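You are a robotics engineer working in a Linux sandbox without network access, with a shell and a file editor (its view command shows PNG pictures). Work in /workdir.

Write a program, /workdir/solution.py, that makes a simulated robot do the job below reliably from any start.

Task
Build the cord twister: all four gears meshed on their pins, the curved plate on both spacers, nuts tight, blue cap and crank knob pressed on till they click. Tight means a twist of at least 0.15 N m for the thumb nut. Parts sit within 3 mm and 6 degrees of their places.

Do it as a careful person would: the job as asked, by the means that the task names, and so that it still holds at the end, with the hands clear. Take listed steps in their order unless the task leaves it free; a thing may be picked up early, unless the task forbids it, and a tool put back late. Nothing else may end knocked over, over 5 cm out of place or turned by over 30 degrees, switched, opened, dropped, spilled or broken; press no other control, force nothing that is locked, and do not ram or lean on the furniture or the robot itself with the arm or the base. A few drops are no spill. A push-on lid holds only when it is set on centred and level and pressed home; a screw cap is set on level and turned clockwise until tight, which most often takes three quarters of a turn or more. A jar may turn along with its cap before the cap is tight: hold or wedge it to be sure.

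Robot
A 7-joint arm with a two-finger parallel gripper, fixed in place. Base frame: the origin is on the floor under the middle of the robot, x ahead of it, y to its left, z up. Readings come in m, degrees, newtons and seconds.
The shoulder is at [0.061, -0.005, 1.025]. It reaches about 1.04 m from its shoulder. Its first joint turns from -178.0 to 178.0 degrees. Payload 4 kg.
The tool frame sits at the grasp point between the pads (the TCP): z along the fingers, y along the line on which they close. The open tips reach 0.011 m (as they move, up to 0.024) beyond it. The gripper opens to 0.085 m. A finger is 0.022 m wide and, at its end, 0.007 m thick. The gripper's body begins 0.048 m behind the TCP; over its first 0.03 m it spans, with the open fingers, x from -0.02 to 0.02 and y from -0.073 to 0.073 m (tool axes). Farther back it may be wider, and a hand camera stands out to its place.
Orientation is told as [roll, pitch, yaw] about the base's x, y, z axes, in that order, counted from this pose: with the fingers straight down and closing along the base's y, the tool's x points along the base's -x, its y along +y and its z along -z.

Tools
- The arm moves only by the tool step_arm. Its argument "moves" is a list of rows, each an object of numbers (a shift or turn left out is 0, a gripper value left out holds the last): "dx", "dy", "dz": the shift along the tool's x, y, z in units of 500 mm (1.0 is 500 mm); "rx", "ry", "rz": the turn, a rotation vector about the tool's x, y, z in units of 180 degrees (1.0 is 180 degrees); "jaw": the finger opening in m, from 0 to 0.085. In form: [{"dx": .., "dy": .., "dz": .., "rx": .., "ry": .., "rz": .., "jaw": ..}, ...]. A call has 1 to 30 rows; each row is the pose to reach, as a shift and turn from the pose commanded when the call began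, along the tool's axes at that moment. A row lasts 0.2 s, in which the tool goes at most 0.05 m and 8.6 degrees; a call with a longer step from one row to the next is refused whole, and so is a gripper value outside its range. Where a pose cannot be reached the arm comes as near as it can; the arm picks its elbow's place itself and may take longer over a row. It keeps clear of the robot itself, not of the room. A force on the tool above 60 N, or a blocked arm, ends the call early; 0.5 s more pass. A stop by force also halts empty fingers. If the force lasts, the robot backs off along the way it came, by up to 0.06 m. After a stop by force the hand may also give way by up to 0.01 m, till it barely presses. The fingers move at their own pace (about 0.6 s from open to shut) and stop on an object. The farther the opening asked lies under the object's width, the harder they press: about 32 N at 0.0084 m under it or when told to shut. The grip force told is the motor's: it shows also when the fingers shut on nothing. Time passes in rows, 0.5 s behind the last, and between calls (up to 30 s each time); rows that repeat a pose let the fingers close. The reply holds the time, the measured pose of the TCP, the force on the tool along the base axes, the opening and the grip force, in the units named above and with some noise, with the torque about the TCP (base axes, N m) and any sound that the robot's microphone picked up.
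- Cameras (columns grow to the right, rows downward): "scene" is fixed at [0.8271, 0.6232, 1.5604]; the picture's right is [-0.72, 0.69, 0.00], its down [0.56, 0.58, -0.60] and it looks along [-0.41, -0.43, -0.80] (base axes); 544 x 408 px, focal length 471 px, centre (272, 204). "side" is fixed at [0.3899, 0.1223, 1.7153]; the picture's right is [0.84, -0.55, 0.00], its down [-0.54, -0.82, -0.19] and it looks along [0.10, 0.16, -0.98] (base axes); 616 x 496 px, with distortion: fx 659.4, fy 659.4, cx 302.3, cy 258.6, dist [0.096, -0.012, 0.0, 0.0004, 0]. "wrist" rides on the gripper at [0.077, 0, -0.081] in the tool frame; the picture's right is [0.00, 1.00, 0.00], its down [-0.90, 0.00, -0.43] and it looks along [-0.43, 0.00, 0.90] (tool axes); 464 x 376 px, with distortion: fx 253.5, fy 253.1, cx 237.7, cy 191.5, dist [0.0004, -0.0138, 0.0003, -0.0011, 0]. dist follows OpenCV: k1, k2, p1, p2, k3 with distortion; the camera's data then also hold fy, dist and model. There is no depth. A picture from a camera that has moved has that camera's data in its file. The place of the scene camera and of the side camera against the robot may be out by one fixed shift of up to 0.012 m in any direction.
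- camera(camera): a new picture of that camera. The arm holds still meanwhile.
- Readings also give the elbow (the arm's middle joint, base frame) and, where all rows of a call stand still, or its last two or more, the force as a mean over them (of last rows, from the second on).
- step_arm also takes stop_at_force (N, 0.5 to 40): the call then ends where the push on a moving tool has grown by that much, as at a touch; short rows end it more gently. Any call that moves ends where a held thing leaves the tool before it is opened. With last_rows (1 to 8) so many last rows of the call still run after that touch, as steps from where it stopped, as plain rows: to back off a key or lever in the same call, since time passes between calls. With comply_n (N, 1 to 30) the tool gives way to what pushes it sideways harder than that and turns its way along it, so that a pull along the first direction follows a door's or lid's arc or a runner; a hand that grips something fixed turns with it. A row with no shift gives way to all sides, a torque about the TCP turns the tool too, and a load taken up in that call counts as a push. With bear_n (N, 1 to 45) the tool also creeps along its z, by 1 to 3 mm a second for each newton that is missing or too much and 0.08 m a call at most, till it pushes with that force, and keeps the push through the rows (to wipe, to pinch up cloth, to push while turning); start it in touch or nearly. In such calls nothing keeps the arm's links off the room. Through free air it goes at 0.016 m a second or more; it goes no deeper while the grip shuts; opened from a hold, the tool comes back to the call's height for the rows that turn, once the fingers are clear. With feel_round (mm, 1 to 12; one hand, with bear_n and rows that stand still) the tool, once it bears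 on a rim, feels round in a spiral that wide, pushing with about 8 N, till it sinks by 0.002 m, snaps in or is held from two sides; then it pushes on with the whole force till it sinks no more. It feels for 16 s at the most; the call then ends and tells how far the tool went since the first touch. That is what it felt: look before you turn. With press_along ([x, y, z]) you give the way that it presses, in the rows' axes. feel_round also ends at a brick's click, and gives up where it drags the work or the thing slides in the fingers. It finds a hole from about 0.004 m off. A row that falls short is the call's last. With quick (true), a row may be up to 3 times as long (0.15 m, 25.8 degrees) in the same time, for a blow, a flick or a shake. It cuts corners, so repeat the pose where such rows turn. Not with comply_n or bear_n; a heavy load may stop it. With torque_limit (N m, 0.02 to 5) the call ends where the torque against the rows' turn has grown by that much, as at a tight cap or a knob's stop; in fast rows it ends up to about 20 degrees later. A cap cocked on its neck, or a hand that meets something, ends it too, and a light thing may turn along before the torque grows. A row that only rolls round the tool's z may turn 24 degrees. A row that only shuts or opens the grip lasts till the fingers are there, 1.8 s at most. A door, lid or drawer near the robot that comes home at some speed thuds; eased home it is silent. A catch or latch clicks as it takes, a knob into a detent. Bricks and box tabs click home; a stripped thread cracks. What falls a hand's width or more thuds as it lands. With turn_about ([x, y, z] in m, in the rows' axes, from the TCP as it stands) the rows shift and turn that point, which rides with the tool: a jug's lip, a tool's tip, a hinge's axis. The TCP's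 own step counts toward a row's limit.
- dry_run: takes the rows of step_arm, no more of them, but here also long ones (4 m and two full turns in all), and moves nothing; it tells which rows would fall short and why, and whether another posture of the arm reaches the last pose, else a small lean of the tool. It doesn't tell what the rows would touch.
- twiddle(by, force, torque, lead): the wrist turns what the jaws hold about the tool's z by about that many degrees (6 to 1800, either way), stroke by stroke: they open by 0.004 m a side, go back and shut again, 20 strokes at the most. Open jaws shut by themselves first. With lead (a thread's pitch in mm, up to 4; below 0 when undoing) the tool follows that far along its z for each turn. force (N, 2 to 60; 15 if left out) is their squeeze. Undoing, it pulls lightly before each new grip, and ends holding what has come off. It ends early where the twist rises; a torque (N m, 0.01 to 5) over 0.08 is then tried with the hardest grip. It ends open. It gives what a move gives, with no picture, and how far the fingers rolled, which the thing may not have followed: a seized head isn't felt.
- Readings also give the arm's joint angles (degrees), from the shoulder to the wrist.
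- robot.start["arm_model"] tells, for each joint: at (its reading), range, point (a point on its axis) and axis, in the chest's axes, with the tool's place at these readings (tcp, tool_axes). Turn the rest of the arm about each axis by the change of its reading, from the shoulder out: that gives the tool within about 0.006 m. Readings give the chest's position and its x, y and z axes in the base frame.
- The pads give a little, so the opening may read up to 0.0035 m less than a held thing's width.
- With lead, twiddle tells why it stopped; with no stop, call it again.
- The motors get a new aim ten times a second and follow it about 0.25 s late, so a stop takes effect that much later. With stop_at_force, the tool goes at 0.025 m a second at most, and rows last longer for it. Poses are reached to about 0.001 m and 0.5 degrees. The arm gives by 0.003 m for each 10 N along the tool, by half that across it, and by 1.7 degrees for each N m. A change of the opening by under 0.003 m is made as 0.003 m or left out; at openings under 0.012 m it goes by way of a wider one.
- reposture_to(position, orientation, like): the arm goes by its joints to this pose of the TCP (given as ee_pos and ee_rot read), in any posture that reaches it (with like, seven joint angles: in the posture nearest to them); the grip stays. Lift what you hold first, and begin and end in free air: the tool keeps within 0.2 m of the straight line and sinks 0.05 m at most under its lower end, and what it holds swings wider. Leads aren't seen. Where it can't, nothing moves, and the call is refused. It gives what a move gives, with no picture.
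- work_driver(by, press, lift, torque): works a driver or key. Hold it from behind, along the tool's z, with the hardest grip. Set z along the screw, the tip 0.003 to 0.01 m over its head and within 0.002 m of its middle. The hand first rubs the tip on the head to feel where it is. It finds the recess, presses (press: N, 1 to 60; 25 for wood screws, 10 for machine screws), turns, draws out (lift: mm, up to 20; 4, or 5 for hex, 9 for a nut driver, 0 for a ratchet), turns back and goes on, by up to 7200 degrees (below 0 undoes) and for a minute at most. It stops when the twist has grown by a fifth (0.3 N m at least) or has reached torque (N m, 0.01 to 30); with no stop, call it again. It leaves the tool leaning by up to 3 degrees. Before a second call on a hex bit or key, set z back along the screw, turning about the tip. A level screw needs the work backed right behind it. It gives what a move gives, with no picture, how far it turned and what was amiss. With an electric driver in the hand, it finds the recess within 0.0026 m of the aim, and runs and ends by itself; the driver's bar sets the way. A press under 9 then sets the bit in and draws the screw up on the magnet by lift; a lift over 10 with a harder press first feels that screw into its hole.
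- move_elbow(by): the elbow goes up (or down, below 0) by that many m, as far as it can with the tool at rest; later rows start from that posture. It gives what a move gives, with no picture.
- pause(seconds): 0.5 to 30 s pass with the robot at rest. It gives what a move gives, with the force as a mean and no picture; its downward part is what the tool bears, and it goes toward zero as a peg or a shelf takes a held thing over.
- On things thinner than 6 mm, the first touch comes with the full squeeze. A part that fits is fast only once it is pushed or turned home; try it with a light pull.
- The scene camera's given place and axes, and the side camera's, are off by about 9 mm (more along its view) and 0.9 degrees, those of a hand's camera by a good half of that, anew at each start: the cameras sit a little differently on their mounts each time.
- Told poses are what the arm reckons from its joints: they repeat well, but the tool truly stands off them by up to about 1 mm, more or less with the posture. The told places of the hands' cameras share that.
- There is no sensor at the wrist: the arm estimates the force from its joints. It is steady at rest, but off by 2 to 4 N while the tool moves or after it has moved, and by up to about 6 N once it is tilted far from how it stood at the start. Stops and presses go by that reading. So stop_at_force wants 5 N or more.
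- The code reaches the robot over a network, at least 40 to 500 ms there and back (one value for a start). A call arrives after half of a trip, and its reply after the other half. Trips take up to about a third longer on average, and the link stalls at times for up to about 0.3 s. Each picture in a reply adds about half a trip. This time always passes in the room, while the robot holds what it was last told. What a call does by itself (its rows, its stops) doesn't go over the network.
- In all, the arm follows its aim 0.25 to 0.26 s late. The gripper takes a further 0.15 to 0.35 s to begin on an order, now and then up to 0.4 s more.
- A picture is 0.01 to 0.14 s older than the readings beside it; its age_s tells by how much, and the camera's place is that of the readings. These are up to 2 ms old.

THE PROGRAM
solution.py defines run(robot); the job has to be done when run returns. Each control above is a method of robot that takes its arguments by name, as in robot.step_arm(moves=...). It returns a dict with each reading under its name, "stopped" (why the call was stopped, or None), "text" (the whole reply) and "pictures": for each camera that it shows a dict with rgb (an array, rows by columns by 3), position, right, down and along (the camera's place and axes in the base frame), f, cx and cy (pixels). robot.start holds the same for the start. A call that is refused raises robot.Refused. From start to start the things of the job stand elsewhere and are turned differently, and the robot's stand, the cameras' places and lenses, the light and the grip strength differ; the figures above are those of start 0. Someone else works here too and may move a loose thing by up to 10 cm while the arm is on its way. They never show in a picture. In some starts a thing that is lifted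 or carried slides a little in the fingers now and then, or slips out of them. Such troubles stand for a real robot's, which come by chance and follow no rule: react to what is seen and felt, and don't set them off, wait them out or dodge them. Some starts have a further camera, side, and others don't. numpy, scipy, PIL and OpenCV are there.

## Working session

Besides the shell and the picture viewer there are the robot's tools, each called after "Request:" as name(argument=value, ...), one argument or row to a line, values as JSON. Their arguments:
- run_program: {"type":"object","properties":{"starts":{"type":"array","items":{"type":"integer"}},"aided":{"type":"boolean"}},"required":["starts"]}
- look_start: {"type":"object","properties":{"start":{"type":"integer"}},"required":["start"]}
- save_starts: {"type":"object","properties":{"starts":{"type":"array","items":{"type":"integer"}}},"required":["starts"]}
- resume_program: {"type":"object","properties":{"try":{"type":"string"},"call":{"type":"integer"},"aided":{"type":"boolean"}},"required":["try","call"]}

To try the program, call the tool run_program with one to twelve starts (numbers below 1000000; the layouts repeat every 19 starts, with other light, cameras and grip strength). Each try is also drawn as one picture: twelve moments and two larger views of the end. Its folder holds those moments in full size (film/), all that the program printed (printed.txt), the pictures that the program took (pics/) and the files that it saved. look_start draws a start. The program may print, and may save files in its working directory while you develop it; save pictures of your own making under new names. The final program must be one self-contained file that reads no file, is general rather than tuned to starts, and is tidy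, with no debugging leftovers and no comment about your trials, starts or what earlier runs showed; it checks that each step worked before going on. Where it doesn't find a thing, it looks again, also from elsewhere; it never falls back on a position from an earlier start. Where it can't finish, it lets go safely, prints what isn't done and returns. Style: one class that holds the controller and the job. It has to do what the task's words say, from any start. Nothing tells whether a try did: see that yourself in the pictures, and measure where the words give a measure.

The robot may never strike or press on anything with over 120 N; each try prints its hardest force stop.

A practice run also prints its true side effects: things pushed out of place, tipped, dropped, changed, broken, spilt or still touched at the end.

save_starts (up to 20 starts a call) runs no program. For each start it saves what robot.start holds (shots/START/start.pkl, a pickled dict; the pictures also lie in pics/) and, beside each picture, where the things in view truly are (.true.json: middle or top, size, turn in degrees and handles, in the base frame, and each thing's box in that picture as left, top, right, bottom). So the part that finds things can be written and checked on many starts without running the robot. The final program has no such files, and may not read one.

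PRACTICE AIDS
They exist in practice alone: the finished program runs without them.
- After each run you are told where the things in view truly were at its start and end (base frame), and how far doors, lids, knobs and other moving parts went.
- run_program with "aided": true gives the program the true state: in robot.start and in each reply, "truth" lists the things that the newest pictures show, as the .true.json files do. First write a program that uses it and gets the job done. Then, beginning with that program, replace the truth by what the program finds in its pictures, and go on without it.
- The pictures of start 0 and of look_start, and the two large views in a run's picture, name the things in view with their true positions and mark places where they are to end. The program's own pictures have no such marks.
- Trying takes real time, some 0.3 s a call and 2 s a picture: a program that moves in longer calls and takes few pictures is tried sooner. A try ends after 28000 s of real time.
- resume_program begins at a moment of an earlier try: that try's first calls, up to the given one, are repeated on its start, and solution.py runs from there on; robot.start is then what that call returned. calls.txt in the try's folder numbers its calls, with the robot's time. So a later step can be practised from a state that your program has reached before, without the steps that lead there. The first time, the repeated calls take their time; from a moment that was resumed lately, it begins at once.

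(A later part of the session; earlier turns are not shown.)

```bash
cd /workdir; cat src/j_plan.py src/i_spots.py
```

```text
# ---------------------------------------------------------------- room for the hand

def relief_of(table, parts, under=None):
    """The heights of the parts' skins, over those of another map."""
    heights = np.zeros(MAP_SIZE[::-1], np.float32) if under is None else under.copy()
    for part in parts:
        points = apply(inverse(table) @ part.pose, part.kind.skin)
        np.maximum.at(heights, cells_of(points), points[:, 2])
    return heights


def ground_of(table, board, base):
    """The heights of the table, the board and the base's top."""
    points = apply(table, MAP_GRID)
    heights = np.where(within(board, BOARD_SIZE, points), BOARD_HEIGHT, 0)
    return np.float32(np.where(within(base, BASE_SIZE, points), base[2, 3] - table[2, 3], heights))


def clutter_of(heights, known):
    """What was measured over and above the known things.  Behind the board, all that wasn't
    seen counts as tall."""
    over = (heights > cv2.dilate(known, disc(3)) + 5 * MM).astype(np.uint8)
    over = cv2.morphologyEx(over, cv2.MORPH_OPEN, np.ones((3, 3), np.uint8), anchor=(1, 1))
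    _, labels, stats, _ = cv2.connectedComponentsWithStats(over)
    over &= (stats[:, cv2.CC_STAT_AREA] > 30)[labels]
    unseen = (np.isnan(heights) & (MAP_GRID[..., 1] > 0.15)).astype(np.uint8)
    unseen = cv2.morphologyEx(unseen, cv2.MORPH_OPEN, disc(4))
    measured = cv2.medianBlur(np.nan_to_num(heights), 3)
    return np.float32(np.where(unseen, 0.09, np.where(over, measured, 0)))


def relief_points(relief, middle, floor):
    """Points within the things that stand higher than floor, round a point of the map."""
    near = (np.linalg.norm((MAP_GRID - middle)[..., :2], axis=2) < 0.1) & (relief > floor)
    return np.vstack([MAP_GRID[near] + (floor + share * (relief[near, None] - floor)) * UP
                      for share in (0.25, 0.5, 0.75, 1)])


def make_room(table, relief, shoulder, margin=1):
    """The relief, widened for the fingers, for their comfort and for the bulk behind them."""
    return Record(to_map=inverse(table), shoulder=shoulder, bare=relief,
                  tight=cv2.dilate(relief, disc(margin)), loose=cv2.dilate(relief, disc(3)),
                  wide=cv2.dilate(relief, disc(6)))


def finger_points(opening, blocks=5):
    """Points along the edges of the fingers."""
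    points = []
    for index, (half, outline) in enumerate(finger_blocks(opening)[:blocks]):
        corners = cv2.convexHull(np.float32(outline))[:, 0]
        if index > 2:
            corners = cv2.approxPolyDP(corners, 1.0, True)[:, 0]
        ring = [a + t * (b - a) for a, b in zip(corners, np.roll(corners, -1, 0))
                for t in np.linspace(0, 1, int(np.linalg.norm(b - a) / 7) + 1, endpoint=False)]
        points += [(x, side * y, z) for x in np.linspace(-half, half, 5 if index == 0 else 3)
                   for y, z in ring for side in (-1, 1)]
    return np.array(points) * MM


def bulk_points():
    """Points on the gripper's body, the wrist and the camera."""
    body = [radius * direction(a) + z * UP for a in range(0, 360, 24)
            for radius, z in ((24, -50), (39, -68), (40, -95), (45, -130), (48, -180), (48, -240),
                              (50, -300))]
    camera = [MOUNT[:3, 3] / MM + (x, y, z) for x in (-30, -10, 10, 25) for y in (-26, -9, 9, 26)
              for z in (8, -18, -45)]
    return np.array(body + camera) * MM


BULK = bulk_points()


def headroom(poses, points, to_map, *reliefs):
    """For each relief and pose, how far the lowest of the points is over the relief."""
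    poses = np.float32(to_map @ poses)
    spots = np.float32(points) @ poses[:, :3, :3].transpose(0, 2, 1) + poses[:, None, :3, 3]
    cells = cells_of(spots)
    return [(spots[..., 2] - relief[cells]).min(1) for relief in reliefs]


def lean_of(poses):
    return np.degrees(np.arccos(np.clip(-poses[..., 2, 2], -1, 1)))


def hand_cost(poses, fingers, room):
    """How awkward each tool pose is; infinite where the hand has no room or can't get there."""
    tight, loose = headroom(poses, fingers, room.to_map, room.tight, room.loose)
    bulk, = headroom(poses, BULK, room.to_map, room.wide)
    cost = np.full(len(poses), np.inf)
    free = (tight > 1.2 * MM) & (bulk > 5 * MM)
    if free.any():
        strain, _ = postures(poses[free], room.shoulder)
        cost[free] = np.where(strain < 1, strain, np.inf)
    return (cost + (lean_of(poses) / 55) ** 2 + 0.4 * (loose < 0)
            + np.clip(0.3 - tight / (8 * MM), 0, 1) + np.clip(0.6 - bulk / (30 * MM), 0, 1))


# ---------------------------------------------------------------- choosing a grasp

def side_grasps(part_kind):
    """Ways to hold a part across its axis, closing along y: poses of the tool, and costs."""
    low, high = part_kind.grip
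    line = np.c_[np.zeros((40, 2)), np.linspace(low, high, 40)]
    tip = tip_reach(part_kind.width)
    corners = finger_points(part_kind.width, 2)
    floor = low if part_kind.teeth in (10, 24) else -np.inf
    poses, costs = [], []
    for lean in np.unique(np.outer((-1, 1), (0, 10, 20, 30, 37, 45, 53, 60, 75, 90, 105, 120))):
        axes = tool_axes(0, lean)
        for x in np.arange(-7.5, 8, 2.5) * MM:
            for z in np.arange(low - (6.5 if part_kind is NUT else 1.5) * MM, high, 1.25 * MM):
                pose = frame([x, 0, z] - tip * axes[:, 2], axes)
                across, _, ahead = apply(inverse(pose), line).T
                on_pad = (np.abs(across) < 9.5 * MM) & (ahead < tip - MM)
                length = on_pad.mean() * (high - low)
                if length > 2.5 * MM and apply(pose, corners)[:, 2].min() > floor:
                    poses.append(pose)
                    costs.append(7 * MM / min(length, 14 * MM)
                                 + (across[on_pad].mean() / (10 * MM)) ** 2
                                 + (4 * MM / (tip - ahead[on_pad].mean())) ** 2 / 4)
    return np.array(poses), np.array(costs)


def cross_grasps(heights, width, depths, leans, cost):
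    """Ways to hold a lying part from above, at these heights on its axis, with the fingertips
    so many millimetres beyond the axis."""
    ways = list(product(heights, depths, leans, (-1, 1)))
    poses = [frame(height * UP, tool_axes(0, side * lean))
             @ frame((depth * MM - tip_reach(width)) * UP) for height, depth, lean, side in ways]
    return np.array(poses), np.array([cost + 0.35 * (max(depths) - way[1]) for way in ways])


def end_grasps(part_kind):
    """Ways to hold a lying part by its two ends, even askew."""
    length, faces = part_kind.top, (1.5, 3.5) if part_kind is KNOB else 2.5
    poses, costs = [], []
    for skew, x, depth, flip in product((0, -8, 8, -16, 16), range(-6, 7), (4, 6), (0, 180)):
        pose = (frame(length / 2 * UP, turn([90, 0, 0]) @ tool_axes(flip + skew))
                @ frame([x * MM, 0, depth * MM - tip_reach(length)]))
        off = (np.abs(apply(inverse(pose), [0 * UP, length * UP])[:, 0]) / MM - faces).max()
        if off < 8:
            poses.append(pose)
            costs.append(2.5 + (max(off, 0) / 5) ** 2 + (skew / 20) ** 2 + 0.2 * (depth < 5))
    return np.array(poses), np.array(costs)


def grasp_family(poses, costs, places, width, gap):
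    """Each way of holding at each place, given with its cost; the fingers open by gap more."""
    return Record(poses=np.concatenate([place @ poses for place, _ in places]),
                  costs=np.concatenate([costs + cost for _, cost in places]),
                  style=np.tile(np.arange(len(poses)), len(places)), width=width, gap=gap)


def grasp_families(part):
    """The grasps that a part offers, as poses of the tool in the part's frame."""
    part_kind = part.kind
    poses, costs = side_grasps(part_kind)
    level = heading(part.pose[2, :2])
    places = [(spin(level + a), 0.0) for a in range(0, 360, 15)]
    if part_kind is PLATE:
        places = [(spin(a) @ frame([0, 52.8 * MM, 0]) @ spin(flip), 0.5 * (a != 0))
                  for a in np.arange(-3, 4) * 22.5 for flip in (0, 180)]
    if part_kind is KNOB:
        costs = costs + 0.5 * (poses[:, 2, 0] > 0)
    families = [grasp_family(poses, costs + extra, places, part_kind.width, gap)
                for gap, extra in ((11 * MM, 0.0), (6 * MM, 0.4))]
    if is_toppled(part):
        by_rim = cross_grasps([HOOK_RIM], HOOK_RIM_WIDTH, (8, 5), range(90, 181, 15), 1.2)
        families += [grasp_family(*by_rim, places, HOOK_RIM_WIDTH, gap * MM) for gap in (11, 6)]
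    if is_lying(part):
        places = [(spin(level + a), 0.0) for a in range(0, 360, 3)]
        heights = np.interp((0.15, 0.5), (0, 1), part_kind.grip)
        shallow = cross_grasps(heights, part_kind.width, (1, 2, 3), [90], 2.6)
        families += [grasp_family(*shallow, places, part_kind.width, 6 * MM),
                     grasp_family(*end_grasps(part_kind), places[::2], part_kind.top, 8 * MM)]
        if part_kind is KNOB:
            by_neck = cross_grasps([KNOB_NECK], KNOB_NECK_WIDTH, (4, 2), (90, 105, 120), 2.2)
            families.append(grasp_family(*by_neck, places, KNOB_NECK_WIDTH, 8 * MM))
    return families


def holding_points(family, gap):
    return np.r_[finger_points(family.width + gap), finger_points(family.width, 1)]


def best_move(part, families, targets, target_costs, room, steepest=62):
    """The best way to carry a part to one of the targets, which all have the same tilt."""
    best = None
    for family in families if np.isfinite(target_costs).any() else ():
        here, there = part.pose @ family.poses, targets[0] @ family.poses
        usable = np.flatnonzero((np.abs(here[:, 2, 1]) < 0.33) & (np.abs(there[:, 2, 1]) < 0.33)
                                & (lean_of(here) < 62) & (lean_of(there) < steepest))
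        if not len(usable):
            continue
        costs = (family.costs[usable] + 2 * np.abs(here[usable, 2, 1])
                 + hand_cost(here[usable], holding_points(family, family.gap), room))
        bounds = costs + (lean_of(there[usable]) / 55) ** 2 + target_costs.min()
        fingers, tries = holding_points(family, RELEASE_GAP), np.zeros(len(family.style), int)
        for i in np.argsort(bounds):
            if bounds[i] >= (best.cost - 0.1 if best else np.inf) or tries.sum() > 150:
                break
            grasp, style = family.poses[usable[i]], family.style[usable[i]]
            if tries[style] < 2:
                tries[style] += 1
                totals = costs[i] + target_costs + hand_cost(targets @ grasp, fingers, room)
                if totals.min() < (best.cost if best else np.inf):
                    best = Record(cost=totals.min(), grasp=grasp, target=targets[totals.argmin()],
                                  width=family.width, gap=family.gap)
    return best


def seat_targets(part_kind, place):
    """The turns in which a part may be put on its seat, with their costs."""
    step = 360 if part_kind is PLATE else 36 if part_kind is HOOK_GEAR else 10
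    angles = np.arange(0, 360, step)
    costs = (wrap(angles) / 90) ** 4 if part_kind is RED_GEAR else 0.0 * angles
    return np.array([place @ spin(a) for a in angles]), costs


def free_spots(table, board, relief, part_kind):
    """Points on the felt with room round them for a part, and their costs."""
    radius = part_kind.top / 2 if part_kind is KNOB else part_kind.radius
    felt = within(board, BOARD_SIZE, apply(table, MAP_GRID), -radius - 6 * MM)
    room = cv2.distanceTransform(np.uint8(relief < BOARD_HEIGHT + MM), cv2.DIST_L2, 3) * CELL
    room = np.where(felt, np.minimum(room - radius, 45 * MM), 0)
    spots = []
    while room.max() > 12 * MM and len(spots) < 10:
        at = np.unravel_index(room.argmax(), room.shape)
        spots.append((apply(table, MAP_GRID[at] + BOARD_HEIGHT * UP), 1 - room[at] / (45 * MM)))
        room[np.linalg.norm(MAP_GRID - MAP_GRID[at], axis=2) < 25 * MM] = 0
    return spots


def resting_targets(part, tilt, spots, room):
    """Poses in which to set a part down at this tilt, with their costs."""
    axis = part.pose[:3, 2]
    level = swing(axis, turn(tilt * direction(heading(axis) + 90)) @ UP) @ part.pose[:3, :3]
    turned = [resting(part.kind, np.zeros(3), turn([0, 0, a]) @ level) for a in range(0, 360, 20)]
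    targets = np.array([shifted(pose, spot) for spot, _ in spots for pose in turned])
    costs = np.repeat([cost for _, cost in spots], len(turned))
    if 90 <= tilt < 180:
        costs += np.min([hand_cost(righting_grasps(part.kind, targets, lean),
                                   finger_points(part.kind.width + 11 * MM), room)
                         for lean in ((45,) if part.kind is KNOB else (55, -35))], 0)
    return targets, costs


def righting_grasps(part_kind, poses, lean):
    """For each pose of a lying part, a tool pose that comes at it from the side of its top."""
    grasps = []
    for pose in poses:
        axes = tool_axes(heading(pose[:3, 2]) + 180 * (lean < 0), lean)
        middle = apply(pose, part_kind.grip.mean() * UP)
        grasps.append(frame(middle - tip_reach(part_kind.width) * axes[:, 2], axes))
    return np.array(grasps)


def plan_move(part, place, room, spots):
    """How to bring a part to its seat or, failing that, to where it can be taken better.  A
    toppled hook gear is set down aslant, from where it tips upright by itself."""
    twins = [part]
    if part.kind is SPACER and tilt_of(part.pose) > 50:
        twins.append(Record(kind=SPACER, pose=part.pose @ SPACER_FLIP))
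    families = [grasp_families(twin) for twin in twins]

    def best_of(targets_for, steepest, way):
        moves = [(best_move(twin, family, *targets_for(twin), room, steepest), twin)
                 for twin, family in zip(twins, families)]
        moves = [Record(**vars(move), start=twin.pose, way=way) for move, twin in moves if move]
        return min(moves, key=lambda move: move.cost, default=None)

    steepest = 62 if part.kind is KNOB else 32
    move = best_of(lambda twin: seat_targets(twin.kind, place), steepest, "fit")
    tilts = (30, HOOK_LYING) if is_toppled(part) else part.kind.rests[:2]
    for tilt in tilts if spots else ():
        if not move or move.cost > 4:
            other = best_of(lambda twin: resting_targets(twin, tilt, spots, room), 62, "stage")
            move = other if not move or other and other.cost < move.cost - 1.5 else move
    return move


def plan_drag(part, room, heights):
    """How to slide a lying part, under the half-open fingertips, to where it can be taken."""
    width, level = part.kind.width, heading(part.pose[2, :2])
    paths = np.array([[shifted(part.pose, way * MM * direction(a))
                       for way in np.linspace(0, length, 6)]
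                      for length in (15, 25, 40, 60) for a in range(0, 360, 15)])
    gaps, = headroom(paths[:, 1:].reshape(-1, 4, 4), part.kind.skin[::3], room.to_map, room.bare)
    ends = room.to_map @ paths[:, -1] @ np.r_[part.kind.middle, 1]
    seen = cv2.blur(np.float32(heights > -5 * MM), (21, 21))[cells_of(ends)]
    paths = paths[(np.abs(gaps - MM) < 3.5 * MM).reshape(-1, 5).all(1) & (seen > 0.8)]
    if not is_lying(part) or not len(paths):
        return None

    def ways_along(poses, opening, depth, gap):
        ways, _ = cross_grasps([np.interp(0.3, (0, 1), part.kind.grip)], opening, [depth], [90], 0)
        ways = np.concatenate([spin(level + a) @ ways for a in range(0, 360, 5)])
        ways = ways[lean_of(part.pose @ ways) < 35]
        tools = (poses[:, :, None] @ ways).reshape(-1, 4, 4)
        costs = hand_cost(tools, finger_points(opening + gap), room) + 2 * np.abs(tools[:, 2, 1])
        return ways, costs.reshape(len(poses), -1, len(ways)).max(1)

    ways, costs = ways_along(paths, 0.8 * width, -0.3 * width / MM, 0)
    costs += 2 * ways_along(paths[:, -1:], width, 3, 11 * MM)[1].min(1, keepdims=True)
    costs += np.linalg.norm(paths[:, -1, :3, 3] - part.pose[:3, 3], axis=1)[:, None] / (100 * MM)
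    path, way = np.unravel_index(costs.argmin(), costs.shape)
    if np.isinf(costs[path, way]):
        return None
    return Record(cost=costs[path, way], grasp=ways[way], start=part.pose, target=paths[path, -1],
                  width=0.8 * width, gap=0, way="drag")


# ---------------------------------------------------------------- where parts may be

def footprint(part_kind, rotation):
    """Filters for the mean within a part's outline, and for that in a ring round it."""
    points = (part_kind.skin - part_kind.middle) @ rotation.T
    reach = int(np.abs(points[:, :2]).max() / CELL) + 9
    x, y = np.round(points[:, :2] / CELL).astype(int).T + reach
    filled = np.zeros((2 * reach + 1,) * 2, np.uint8)
    filled[y, x] = 1
    inner = cv2.erode(filled, disc(1))
    ring = cv2.dilate(filled, disc(7)) - cv2.dilate(filled, disc(2))
    return np.float32(inner / inner.sum()), np.float32(ring / ring.sum())


def likely_spots(part_kind, alike, rise, doubt, count):
    """Where this kind of part may be: (score, point in the map, rotation).  The maps tell the
    colour's likeness, the rise over all that is known, and what to take off the score."""
    raised = 0.1 + 0.9 / (1 + np.exp((4 * MM - rise) / (1.5 * MM)))
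    tallest = max(part_kind.top, 2 * part_kind.radius) if part_kind.width < 20 * MM else 32 * MM
    evidence = raised * (0.15 + 0.85 * np.nan_to_num(alike))
    evidence = np.float32(evidence * (rise < tallest + 8 * MM))
    if part_kind is KNOB:
        rotations = [turn([0, 0, yaw]) @ turn([0, 90, 0]) for yaw in range(0, 360, 15)]
    else:
        rotations = [turn([0, 0, yaw]) for yaw in range(0, 360, 4 if part_kind is PLATE else 360)]
    crowding = np.float32(0.7 * evidence + 0.3 * raised)
    scores = np.array([cv2.filter2D(evidence, -1, inner) - cv2.filter2D(crowding, -1, ring)
                       for inner, ring in (footprint(part_kind, r) for r in rotations)])
    best, score = scores.argmax(0), scores.max(0) - doubt
    spots = []
    for _ in range(count):
        at = np.unravel_index(score.argmax(), score.shape)
        spots.append((score[at], MAP_GRID[at], rotations[best[at]]))
        apart = 40 * MM if part_kind is KNOB else 1.6 * part_kind.radius
        score[np.linalg.norm(MAP_GRID - MAP_GRID[at], axis=2) < apart] = -1
    return spots


def best_views(views, point, count=3):
    """The views that show a point clear of the fingers, and from nearest."""
    margin = np.array([direction(a) for a in range(0, 360, 90)]) * 15 * MM
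    seeing = [view for view in views if in_sight(view, project(view, point + margin)).all()]
    return sorted(seeing, key=lambda view: np.linalg.norm(view.pose[:3, 3] - point))[:count]


def unrest(part_kind, pose, ground):
    """By how much a pose, given in the map's frame, sinks in, floats or would topple."""
    skin = apply(pose, part_kind.skin)
    under = np.array([ground[cells_of(skin + CELL * direction(a))] for a in range(0, 360, 90)])
    sunk, gaps = (under.min(0) - skin[:, 2]).max(), skin[:, 2] - under.max(0)
    if part_kind is PLATE:
        return max(sunk - 1.5 * MM, gaps.min() - 10 * MM, 0)
    touching = skin[gaps < max(gaps.min(), 0) + 1.2 * MM, :2]
    feet = cv2.convexHull(np.float32(touching / MM))
    over = -cv2.pointPolygonTest(feet, tuple(apply(pose, part_kind.middle)[:2] / MM), True) * MM
    return max(sunk - 1.5 * MM, gaps.min() - 1.5 * MM, 0) + np.clip(over - MM, 0, 5 * MM)


def settled(part_kind, pose):
    """The pose turned into the nearest way of resting on level ground, if one is near."""
    axis = pose[:3, 2]
    tilt = min(part_kind.rests, key=lambda rest: abs(rest - tilt_of(pose)))
    if abs(tilt - tilt_of(pose)) > 18:
        return None
    wanted = turn(tilt * direction(heading(axis) + 90)) @ UP
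    pivot = frame(apply(pose, part_kind.middle))
    return frame(pivot[:3, 3], swing(axis, wanted)) @ inverse(pivot) @ pose


def is_lying(part):
    return 90 in part.kind.rests and abs(tilt_of(part.pose) - 90) < 20


def is_toppled(part):
    return part.kind is HOOK_GEAR and tilt_of(part.pose) > 60


def misfit(part_kind, pose, heights):
    """How ill a pose, given in the map's frame, agrees with the measured heights.  A smooth
    round back is measured too low, nearer to the height of its outline."""
    skin = apply(pose, part_kind.skin)
    rows, columns = cells_of(skin)
    measured = heights[rows.min():rows.max() + 1, columns.min():columns.max() + 1]
    top = np.zeros_like(measured)
    np.maximum.at(top, (rows - rows.min(), columns - columns.min()), np.float32(skin[:, 2]))
    inner = cv2.erode(np.uint8(top > 0), disc(1), borderValue=0) > 0
    slack = 4 * MM if is_lying(Record(kind=part_kind, pose=pose)) else 0
    errors = np.maximum(measured - top, top - slack - measured)[inner] / MM
    errors = np.clip(np.nan_to_num(errors, nan=4), 0, 8)
    return 0.04 * max(errors.mean() - 2.5, 0) if inner.any() else 0.0


def peg_tint(views, knob):
    """How far from grey the pictures are where this pose has the knob's steel peg."""
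    peg = apply(knob, np.outer(np.linspace(2, 6.5, 6), UP) * MM)
    seen = [tints(sample(view.rgb, project(view, peg)[None])[0], view.white) for view in views]
    return np.median(np.abs(np.vstack(seen)[:, :2]).sum(1))


def identify(views, part_kind, spot, rotation, site, slack):
    """The part that may rest round a spot of the map, with its pose and how well that fits.
    The site has the map's frame (table), its ground and its measured heights."""
    reach = np.linalg.norm(MAP_GRID - spot * [1, 1, 0], axis=2) < part_kind.radius + slack
    low, high = site.ground[reach].min(), site.ground[reach].max()
    high += 8 * MM if part_kind is PLATE else 0
    place = apply(site.table, [*spot[:2], (low + high) / 2])
    rotations = attitudes(part_kind)
    if part_kind is PLATE:
        rotations = [r @ turn([0, 0, heading(rotation[:, 0]) + a])
                     for r in rotations for a in (-3, 0, 3)]
    to_map = inverse(site.table)

    def unlikelihood(pose):
        return (misfit(part_kind, to_map @ pose, site.heights)
                + min(0.02 * unrest(part_kind, to_map @ pose, site.ground) / MM, 0.2))

    found = search_poses(views, part_kind, [resting(part_kind, place, r) for r in rotations],
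                         (slack, slack, (high - low) / 2 + MM))
    starts = [pose for _, pose in found if tilt_of(pose) < 1][:1]
    apart = min(17, np.degrees(4 * MM / part_kind.radius))
    for _, pose in sorted(found[:60], key=lambda f: 0.5 * unlikelihood(f[1]) - f[0]):
        if len(starts) < 6 and all(angle_between(pose[:3, 2], p[:3, 2]) > apart for p in starts):
            starts.append(pose)
    parts = []
    for start in starts:
        fits = [(*fit_part(views, part_kind, start, FREE), 0.0)]
        level = settled(part_kind, start if tilt_of(start) < 1 else fits[0][0])
        if level is not None:
            fits.append((*fit_part(views, part_kind, level, LEVEL), 0.04))
        for pose, score, credit in fits:
            score += credit - unlikelihood(pose)
            if part_kind is KNOB:
                score -= np.clip(0.7 * (peg_tint(views, pose) - 0.25), 0, 0.3)
            if part_kind is SPACER and tilt_of(pose) > 100:
                pose = pose @ SPACER_FLIP
            parts.append(Record(kind=part_kind, pose=pose, score=score))
    return max(parts, key=lambda part: part.score)


def overlap(a, b):
    """Whether two parts would take up the same room."""
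    return any(inside(q.kind.bulk, apply(inverse(q.pose) @ p.pose, p.kind.core)).mean() > 0.08
               for p, q in ((a, b), (b, a)))
```

```bash
cd /workdir; cat src/d_kit.py src/e_search.py src/f_hand.py
```

```text
# ---------------------------------------------------------------- the kit

BOARD_SIZE = np.array([500, 210]) * MM
BOARD_HEIGHT = 9.2 * MM
BASE_SIZE = np.array([158.8, 122.9]) * MM
BASE_HEIGHT = 22 * MM
AXLE = np.array([0, -12.0])
GEAR_PINS = [AXLE + 51.8 * direction(a)[:2] for a in (45, 90, 135)]
STUDS = [AXLE + 54.0 * direction(a)[:2] for a in (-3, 183)]
CRANK_HOLE = np.array([24.5, 0, 10])

BOARD_SLAB = [slab(box_outline(*BOARD_SIZE / MM), 0, BOARD_HEIGHT / MM, 0.5)]
BASE_SLAB = [slab(box_outline(*BASE_SIZE / MM), -22, 0, 1.1)]
AXLE_SOLIDS = [lathe([(9, 0), (9, 0.4)], [(9, 0.4)], AXLE),
               lathe([(4, 0.4), (4, 28), (3, 29), (3, 36), (2, 37)],
                     [(4, 28), (3, 36), (2, 37)], AXLE)]
PIN_SOLIDS = [[lathe([(6, 0), (6, 0.4)], [(6, 0.4)], at),
               lathe([(2.95, 0.4), (2.95, 14.8), (2, 15.8)], [(2.95, 14.8), (2, 15.8)], at)]
              for at in GEAR_PINS]
STUD_SOLIDS = [[lathe([(2.9, 0), (2.9, 29), (2, 30)],
                      [(2.9, 0), (2.9, 20), (2.9, 29), (2, 30)], at)]
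               for at in STUDS]
BASE_SOLIDS = BASE_SLAB + AXLE_SOLIDS + sum(PIN_SOLIDS + STUD_SOLIDS, [])


def skin_of(solids):
    """Points about a millimetre apart on the surface of the solids."""
    span = np.arange(-80, 80.1) * MM
    low, high = min(solid.low for solid in solids), max(solid.high for solid in solids)
    levels = np.linspace(low + 0.1 * MM, high - 0.1 * MM, int((high - low) / MM))
    grid = np.stack(np.meshgrid(span, span, levels), -1)
    filled = inside(solids, grid)
    return grid[filled & ~ndimage.binary_erosion(filled)], grid[ndimage.binary_erosion(filled)]


def kind(name, count, solids, colour, grip, width, rests, tilts, teeth=0, rough=None, hull=()):
    """A kind of part, standing on z = 0.

    colour is a mean and a spread of tints, grip the span of heights that the pads may hold,
    rests its tilts on level ground and tilts all that it may have.  rough is a plainer shape
    for the first search, and hull what else takes up room.
    """
    bulk = solids + list(hull)
    skin, body = skin_of(bulk)
    body = body[inside(solids, body)]
    return Record(name=name, count=count, solids=solids, rough=rough or solids, bulk=bulk,
                  colour=np.array(colour, np.float32), grip=np.array(grip) * MM, width=width * MM,
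                  rests=rests, tilts=tilts, teeth=teeth, skin=skin, middle=UP * body.mean(0),
                  core=body[np.random.default_rng(0).choice(len(body), 60)],
                  top=max(solid.high for solid in bulk), radius=np.hypot(*skin[:, :2].T).max())


def plate_outline():
    arc = np.array([direction(a)[:2] for a in np.linspace(-14.6, 194.6, 22)])
    return np.r_[67.9 * arc, 37.7 * arc[::-1]]


def knurl_outline():
    return np.array([(11.9 if i % 2 else 13.6) * direction(11.25 * i)[:2] for i in range(32)])


RED_GEAR = kind(
    "big red gear", 1,
    [prism(toothed(24, [(32.5, 3.0), (35.8, 2.2), (38.75, 0.9)]), 0, 10,
           [(*CRANK_HOLE[:2], 3.2)], gap=2.5),
     lathe([(11, 10), (11, 28)], [(11, 10), (11, 28), (4.2, 28)])],
    [(0.9, 0.05, -0.1), (0.35, 0.15, 0.8)], (11.5, 28), 22, [0], (0, 8, 14, 22), teeth=24)
HOOK_LYING, HOOK_RIM, HOOK_RIM_WIDTH = 112, 4.6 * MM, 35 * MM
HOOK_GEAR = kind(
    "white hook gear", 3,
    [prism(toothed(10, [(11.5, 2.0), (15, 2.1), (17.8, 0.9)]), 0, 9.3, gap=2, ribbed=True),
     lathe([(6.95, 9.3), (6.95, 24.3), (4, 29)], [(3.1, 0), (6.95, 24.3), (4, 29)])],
    [(0.03, 0.08, 0.28), (0.12, 0.15, 0.45)], (10.8, 24), 14,
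    [0, HOOK_LYING], (0, 20, 40, 70, 92, HOOK_LYING, 133, 155), teeth=10,
    hull=[lathe([(1.5, 29), (1.5, 33), (6, 38), (6, 43), (3, 46)])])
SPACER = kind(
    "black spacer", 2,
    [lathe([(8.5, 0), (8.5, 14)], [(8.5, 0), (3.35, 0), (8.5, 14), (3.35, 14)])],
    [(0.02, 0, -0.8), (0.13, 0.15, 0.5)], (0, 14), 17, [0, 90], (0, 25, 45, 65, 90))
PLATE = kind(
    "curved plate", 1,
    [prism(plate_outline(), 0, 6, [(*(at - AXLE), 7.7) for at in GEAR_PINS]
           + [(*(at - AXLE), 3.55) for at in STUDS], gap=2.5)],
    [(0.17, 0.22, 0.3), (0.12, 0.14, 0.4)], (0, 6), 30.2, [0], (0, 5, 11))
NUT_COLLAR = lathe([(7.5, 0), (7.5, 5)], [(7.5, 0), (3.35, 0)])
NUT = kind(
    "thumb nut", 2, [prism(knurl_outline(), 5, 14, [(0, 0, 3.35)], gap=2), NUT_COLLAR],
    [(0.25, 0.95, -0.6), (0.15, 0.35, 0.8)], (5, 14), 26.6,
    [0, 90, 180], (0, 18, 36, 54, 72, 90, 125, 160, 180), teeth=16,
    rough=[lathe([(12.9, 5), (12.9, 14)], [(12.9, 5), (12.9, 14), (3.35, 14)]), NUT_COLLAR])
CAP = kind(
    "blue hub cap", 1,
    [lathe([(9.5, 0), (9.5, 12.1), (6.5, 13.7), (3.3, 14.7), (0, 15)],
           [(9.5, 0), (3.2, 0), (9.5, 12.1)])],
    [(-0.45, -0.33, 0), (0.25, 0.2, 0.8)], (0, 12), 19,
    [0, 90], (0, 25, 50, 70, 90, 125, 160))
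KNOB = kind(
    "crank knob", 1,
    [lathe([(2, 0), (2.9, 1), (2.9, 9)], [(2, 0)]),
     lathe([(5.1, 9), (4.2, 23.7), (8.4, 37.6), (8.55, 49.5), (8.1, 56), (4.2, 60.2)],
           [(5.1, 9), (4.2, 60.2)])],
    [(0.43, 0.4, -0.15), (0.15, 0.17, 0.7)], (37, 56), 17, [90], (58, 70, 80, 90, 100))
KNOB_NECK, KNOB_NECK_WIDTH = 16 * MM, 10.2 * MM
SPACER_FLIP = frame(SPACER.top * UP, turn([180, 0, 0]))
PINS = Record(skin=skin_of(BASE_SOLIDS[1:])[0])
KINDS = [RED_GEAR, HOOK_GEAR, SPACER, PLATE, NUT, CAP, KNOB]


def seat(at, height, angle=0.0):
    """A place on the base, from millimetres."""
    return frame(np.r_[at[:2], height] * MM, turn([0, 0, angle]))


def seat_of(part_kind, slot, phase):
    """Where a part belongs on the base, when the red gear is turned by phase."""
    if part_kind is HOOK_GEAR:
        toward = heading(GEAR_PINS[slot] - AXLE)
        return seat(GEAR_PINS[slot], 0.4, toward + 162 + 2.4 * (toward - phase))
    if part_kind is KNOB:
        return seat(AXLE + CRANK_HOLE[0] * direction(phase)[:2], 1.4)
    if part_kind is RED_GEAR:
        return seat(AXLE, 0.4, phase)
    if part_kind is SPACER or part_kind is NUT:
        return seat(STUDS[slot], 0 if part_kind is SPACER else 20)
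    return seat(AXLE, 14 if part_kind is PLATE else 29)

# ---------------------------------------------------------------- finding a part's pose

def tints(rgb, white):
    """Redness, yellowness and lightness of colours, as logarithms against the grey felt."""
    r, g, b = np.moveaxis(np.log((rgb + 8) / (white + 8)), -1, 0)
    return np.stack([r - g, g - b, (r + g + b) / 3], -1).astype(np.float32)


def likeness(rgb, white, part_kind):
    """How like a part's colour these colours are, allowing for a picture that is too bright."""
    (redness, yellowness, lightness), spread = part_kind.colour
    logs = np.array([redness, 0, -yellowness]) + lightness - (redness - yellowness) / 3
    expected = tints(np.minimum((white + 8) * np.exp(logs) - 8, 255), white)
    return 1 / (1 + 0.25 * (((tints(rgb, white) - expected) / spread) ** 2).sum(-1) ** 1.5)


def clue_maps(view, part_kind, middle, reach):
    """Round a pixel: how strong the edges are in eight directions, then the colour's likeness."""
    size = 2 * reach + 1
    patch = cv2.getRectSubPix(view.rgb, (size, size), tuple(map(float, middle)))
    patch = cv2.GaussianBlur(patch, (0, 0), 0.7)
    level = cv2.GaussianBlur(patch.mean(2), (0, 0), 3) + 40
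    gx, gy = (cv2.Sobel(patch, -1, *d) / (4 * level[..., None]) for d in ((1, 0), (0, 1)))
    xx, xy, yy = (gx * gx).sum(2), (gx * gy).sum(2), (gy * gy).sum(2)
    maps = []
    for a in np.arange(8) * np.pi / 8:
        c, s = np.cos(a), np.sin(a)
        across = c * c * xx + 2 * c * s * xy + s * s * yy
        maps.append(across / (across + 4 * (xx + yy - across) + 0.15 ** 2))
    maps.append(likeness(patch, view.white, part_kind))
    spots = np.stack(np.meshgrid(*[np.arange(size) - reach] * 2), -1) + middle
    return np.where(in_sight(view, spots), np.array(maps), 0.15).astype(np.float32)


def attitudes(part_kind):
    """Rotations that sample the ways in which a part may rest."""
    phases = {10: (0, 9, 18, 27), 24: (0, 5, 10)}.get(part_kind.teeth, [0])
    found = []
    for tilt in part_kind.tilts:
        step = 10 if part_kind is KNOB or tilt == HOOK_LYING else 20
        count = max(1, int(round(360 * np.sin(np.radians(tilt)) / step)))
        count = max(count, 8) if 0 < tilt < 180 else count
        found += [turn(tilt * direction(a)) @ turn([0, 0, phase])
                  for a in np.arange(count) * 360 / count for phase in phases]
    return found


def resting(part_kind, spot, rotation):
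    """The pose of a part that is turned so, with its middle over a spot on level ground."""
    lowest = (part_kind.skin @ rotation[2]).min()
    return frame(spot - rotation @ part_kind.middle * [1, 1, 0] - lowest * UP, rotation)


def search_poses(views, part_kind, poses, spread):
    """Each pose, shifted by up to spread to where it best explains the pictures, after its
    score; the best come first."""
    steps = [np.linspace(-s, s, 2 * int(round(s / (1.2 * MM))) + 1) for s in spread]
    middle = np.mean([apply(pose, part_kind.middle) for pose in poses], 0)
    places = middle + np.stack(np.meshgrid(*steps), -1).reshape(-1, 3)
    size = np.linalg.norm(part_kind.skin - part_kind.middle, axis=1).max()
    looks = []
    for view in views:
        centre = np.round(project(view, middle))
        shifts = np.round(project(view, places) - centre).astype(int)
        slack = np.abs(shifts).max()
        extent = int(1.5 * size * view.focal[0] / apply(inverse(view.pose), middle)[2]) + 3
        maps = clue_maps(view, part_kind, centre, extent + slack)
        windows = np.lib.stride_tricks.sliding_window_view(maps, (2 * slack + 1,) * 2, (1, 2))
        looks.append((view, centre, shifts + slack, extent, windows))
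    results = []
    for pose in poses:
        total = 0
        for view, centre, shifts, extent, windows in looks:
            local = inverse(view.pose) @ pose
            uv, normal = trace(view, local, visible_edges(part_kind.rough, inverse(local)[:3, 3]))
            bins = np.round(np.arctan2(normal[:, 1], normal[:, 0]) * 8 / np.pi).astype(int) % 8
            core = pixels(view, apply(local, part_kind.core))
            for layer, spots, weight in ((bins, uv, 1.0), (8, core, 0.5)):
                x, y = np.clip(np.round(spots - centre).astype(int) + extent, 0, 2 * extent).T
                total = total + weight * windows[layer, y, x].mean(0)[shifts[:, 1], shifts[:, 0]]
        best = total.argmax()
        results.append((total[best] / len(views), shifted(pose, places[best] - middle)))
    return sorted(results, key=lambda result: -result[0])


FREE = (3, 3, 3, 8, 8, 10)
LEVEL = (3, 3, 1, 0.01, 0.01, 10)


def refine_pose(views, part_kind, pose, sigma, reaches=(3.5, 2.5, 2, 1.5, 1.5), solids=None,
                pivot=None):
    """Fits a part's pose to the edges.  Returns it with a score between 0 and about 1.
    sigma tells how far it may shift and turn in the pivot's frame."""
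    pivot = frame(apply(pose, part_kind.middle)) if pivot is None else pivot
    solids = solids or part_kind.solids

    def posed(values):
        return nudged(pivot, values) @ inverse(pivot) @ pose

    def layout(values):
        return [(view, solids, inverse(view.pose) @ posed(values)) for view in views]

    values, shares = fit_edges(layout, np.zeros(6), sigma, reaches)
    if np.isnan(shares).all():
        return pose, 0.0
    colour = []
    for view, _, local in layout(values):
        core = apply(local, part_kind.core)
        uv = pixels(view, core)
        uv = uv[in_sight(view, uv, core[:, 2])]
        if len(uv):
            colour.append(likeness(sample(view.rgb, uv[None]), view.white, part_kind).mean())
    return posed(values), np.nanmean(shares) + 0.3 * (np.mean(colour or [0]) - 0.5)


def farthest(part_kind, a, b):
    """The longest way that a point of a part goes from one pose to another."""
    return np.linalg.norm(apply(b - a, part_kind.skin), axis=1).max()


def fit_part(views, part_kind, pose, sigma):
    """As refine_pose, but it also tries the turns that bring small details into place."""
    if part_kind is NUT:
        pose, _ = refine_pose(views, NUT, pose, sigma, (3.5, 2.5, 2), NUT.rough)
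        return max((refine_pose(views, NUT, pose @ spin(a), sigma, (2, 1.5, 1.5))
                    for a in (0, 7.5, 15)), key=lambda fit: fit[1])
    pose, score = refine_pose(views, part_kind, pose, sigma)
    if part_kind is RED_GEAR:
        pose = max((pose @ spin(a) for a in range(0, 360, 15)),
                   key=lambda turned: crank_hole_shade(views, turned))
    return pose, score


def crank_hole_shade(views, gear):
    """How much darker than its rim the place is where this pose has the red gear's crank hole."""
    shades = []
    for view in views:
        rings = [circle(r * MM, CRANK_HOLE[2] * MM, CRANK_HOLE[:2] * MM)[:, :3] for r in (1.5, 5.5)]
        inner, outer = (project(view, apply(gear, ring)) for ring in rings)
        if in_sight(view, outer).all():
            hole, rim = (sample(view.rgb, uv[None])[0, :, 0] + 10 for uv in (inner, outer))
            shades.append(np.log(np.percentile(rim, 30) / hole.mean()))
    return np.mean(shades or [0])


# ---------------------------------------------------------------- the hand and the arm

MOUNT = frame([0.077, 0, -0.0813], turn([0, -25.5, 0]) @ turn([0, 0, 90]))
WIDEST = 85 * MM
RELEASE_GAP = 7 * MM
UPPER_ARM, FOREARM, WRIST = 0.4208, 0.3143, 0.3095


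def tip_reach(opening):
    """How far the fingertips stand beyond the tool's origin."""
    return np.sqrt((57.5 * MM) ** 2 - (opening / 2 - 5.7 * MM) ** 2) - 33.4 * MM


def finger_blocks(opening):
    """One finger as convex blocks: half widths along x and (y, z) corners, in millimetres."""
    y, z = opening / 2 / MM, tip_reach(opening) / MM
    shut = 1 - opening / WIDEST
    heel, knuckle = (y + 25.7, z - 51), (62 - 7 * shut ** 2, -87.5 + 24 * shut)

    def link(*joints):
        return [joint + 6.5 * direction(a)[:2] for joint in joints for a in range(0, 360, 45)]

    return [(8.5, [(y, z), (y + 7.5, z), (y + 7.5, z - 2.5), (y, z - 2.5)]),
            (11, [(y, z - 2.5), (y + 7.5, z - 2.5), (y + 7.5, z - 38), (y, z - 38)]),
            (7.5, [(y + 7, z - 3), (y + 11, z - 8), (y + 14.5, z - 38), (y + 7, z - 38)]),
            (19.5, link((y + 7.8, z - 44.5), (13.2, -77.7))),
            (13, link((y + 7.8, z - 46), heel, knuckle))]


def block_corners(half, outline, side):
    return np.array([(x, side * y, z) for x in (-half, half) for y, z in outline]) * MM


def finger_mask(view, mount, opening, margin):
    """The pixels that the fingers cover."""
    mask = np.zeros(view.rgb.shape[:2], np.uint8)
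    for block in finger_blocks(opening):
        for side in (-1, 1):
            points = apply(inverse(mount), block_corners(*block, side))
            uv = points[:, :2] / np.maximum(points[:, 2:], 0.01) * view.focal + view.centre
            cv2.fillConvexPoly(mask, cv2.convexHull(np.round(uv).astype(np.int32)), 1)
    return cv2.dilate(mask, disc(margin)) > 0


def attitude(pose, shoulder):
    """The tool's lean as a rotation vector, and its yaw, counted so that it never wraps."""
    lean = swing(-UP, pose[:3, 2])
    easy = heading(pose[:3, 3] - shoulder) + 180
    return np.r_[turn_vector(lean)[:2], easy + wrap(heading(-lean.T @ pose[:3, 0]) - easy)]


def route(start, end, shoulder, stride=45 * MM):
    """Poses one row apart from start to end; the wrist turns the way that its joint allows."""
    first, last = attitude(start, shoulder), attitude(end, shoulder)
    shift = end[:3, 3] - start[:3, 3]
    count = int(max(np.linalg.norm(shift) / stride, np.linalg.norm(last - first) / 8)) + 1
    while True:
        poses = [start]
        for t in np.arange(1, count + 1) / count:
            x, y, yaw = first + t * (last - first)
            poses.append(frame(start[:3, 3] + t * shift, turn([x, y, 0]) @ tool_axes(yaw)))
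        if all(np.linalg.norm(turn_vector(inverse(a) @ b)) < 8.4 for a, b in zip(poses, poses[1:])):
            return poses[1:]
        count += 1


def row(step):
    """A shift and turn of the tool in the units of step_arm."""
    values = np.r_[step[:3, 3] / 0.5, turn_vector(step) / 180]
    return dict(zip(("dx", "dy", "dz", "rx", "ry", "rz"), map(float, values)))


def about(axis, angles):
    """Rotation matrices about y or z by an array of angles in radians."""
    return Rotation.from_rotvec(np.ravel(angles)[:, None] * np.eye(3)[axis]).as_matrix()


def three_joints(matrices):
    """The angles (z, y, z) that make up each rotation."""
    m = matrices
    return (np.arctan2(m[:, 1, 2], m[:, 0, 2]), np.arccos(np.clip(m[:, 2, 2], -1, 1)),
            np.arctan2(m[:, 2, 1], -m[:, 2, 0]))


def postures(poses, shoulder):
    """For each tool pose, how strained the arm's easiest posture is, and its joint angles."""
    reach = poses[:, :3, 3] - WRIST * poses[:, :3, 2] - shoulder
    length = np.linalg.norm(reach, axis=1)
    bend = np.arccos(np.clip((length ** 2 - UPPER_ARM ** 2 - FOREARM ** 2)
                             / (2 * UPPER_ARM * FOREARM), -1, 1))
    line = (about(2, np.arctan2(reach[:, 1], reach[:, 0]))
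            @ about(1, np.arccos(reach[:, 2] / length)))
    raised = about(1, -np.arctan2(FOREARM * np.sin(bend), UPPER_ARM + FOREARM * np.cos(bend)))
    strains, joints = [], []
    for swivel in (0, -20, 20, -40, 40):
        upper = line @ turn([0, 0, swivel]) @ raised
        q1, q2, q3 = three_joints(upper)
        hand = (upper @ about(1, bend)).transpose(0, 2, 1) @ poses[:, :3, :3] @ turn([0, 0, 180])
        q5, q6, q7 = three_joints(hand)
        for flip, sign in ((0, 1), (np.pi, -1)):
            q = wrap(np.degrees(np.c_[q1, q2, -q3, bend, flip - q5, sign * q6, flip - q7]))
            beyond = np.c_[np.abs(q[:, 3] - 81) - 46, np.abs(q[:, 4]) - 125, np.abs(q[:, 5]) - 97,
                           (np.abs(q[:, 6]) - 115) / 2.5, (20 - np.abs(q[:, 5])) / 2.5] / 14
            strains.append((np.maximum(beyond, 0) ** 3).sum(1) + (swivel / 100) ** 2 + 0.03 * flip)
            joints.append(q)
    best, each = np.argmin(strains, 0), np.arange(len(poses))
    return np.array(strains)[best, each], np.array(joints)[best, each]


def pose_at(joints, shoulder):
    """The tool's pose at these joint angles."""
    pose = frame(shoulder)
    for roll, bend, length in zip(joints[0:6:2] * [1, -1, -1], joints[1::2],
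                                  (UPPER_ARM, FOREARM, WRIST)):
        pose = pose @ spin(roll) @ frame(axes=turn([0, bend, 0])) @ frame(length * UP)
    return pose @ spin(180 - joints[6])


SIGHT_LINE = turn([0, -12, 0]) @ UP


def viewpoint(target, distance, yaw, lean, shoulder):
    """A tool pose from which the camera sees the target clear of the fingers; the tool is
    tipped outward as far as the arm needs to get there."""
    sideways = unit(np.cross(target - shoulder, UP))
    poses = []
    for tip in range(0, 50, 4):
        axes = turn(tip * sideways) @ tool_axes(yaw, lean)
        poses.append(frame(target - axes @ (distance * SIGHT_LINE + MOUNT[:3, 3]), axes))
    strain, _ = postures(np.array(poses), shoulder)
    return poses[np.argmin(np.maximum(strain, 0.3))]
```

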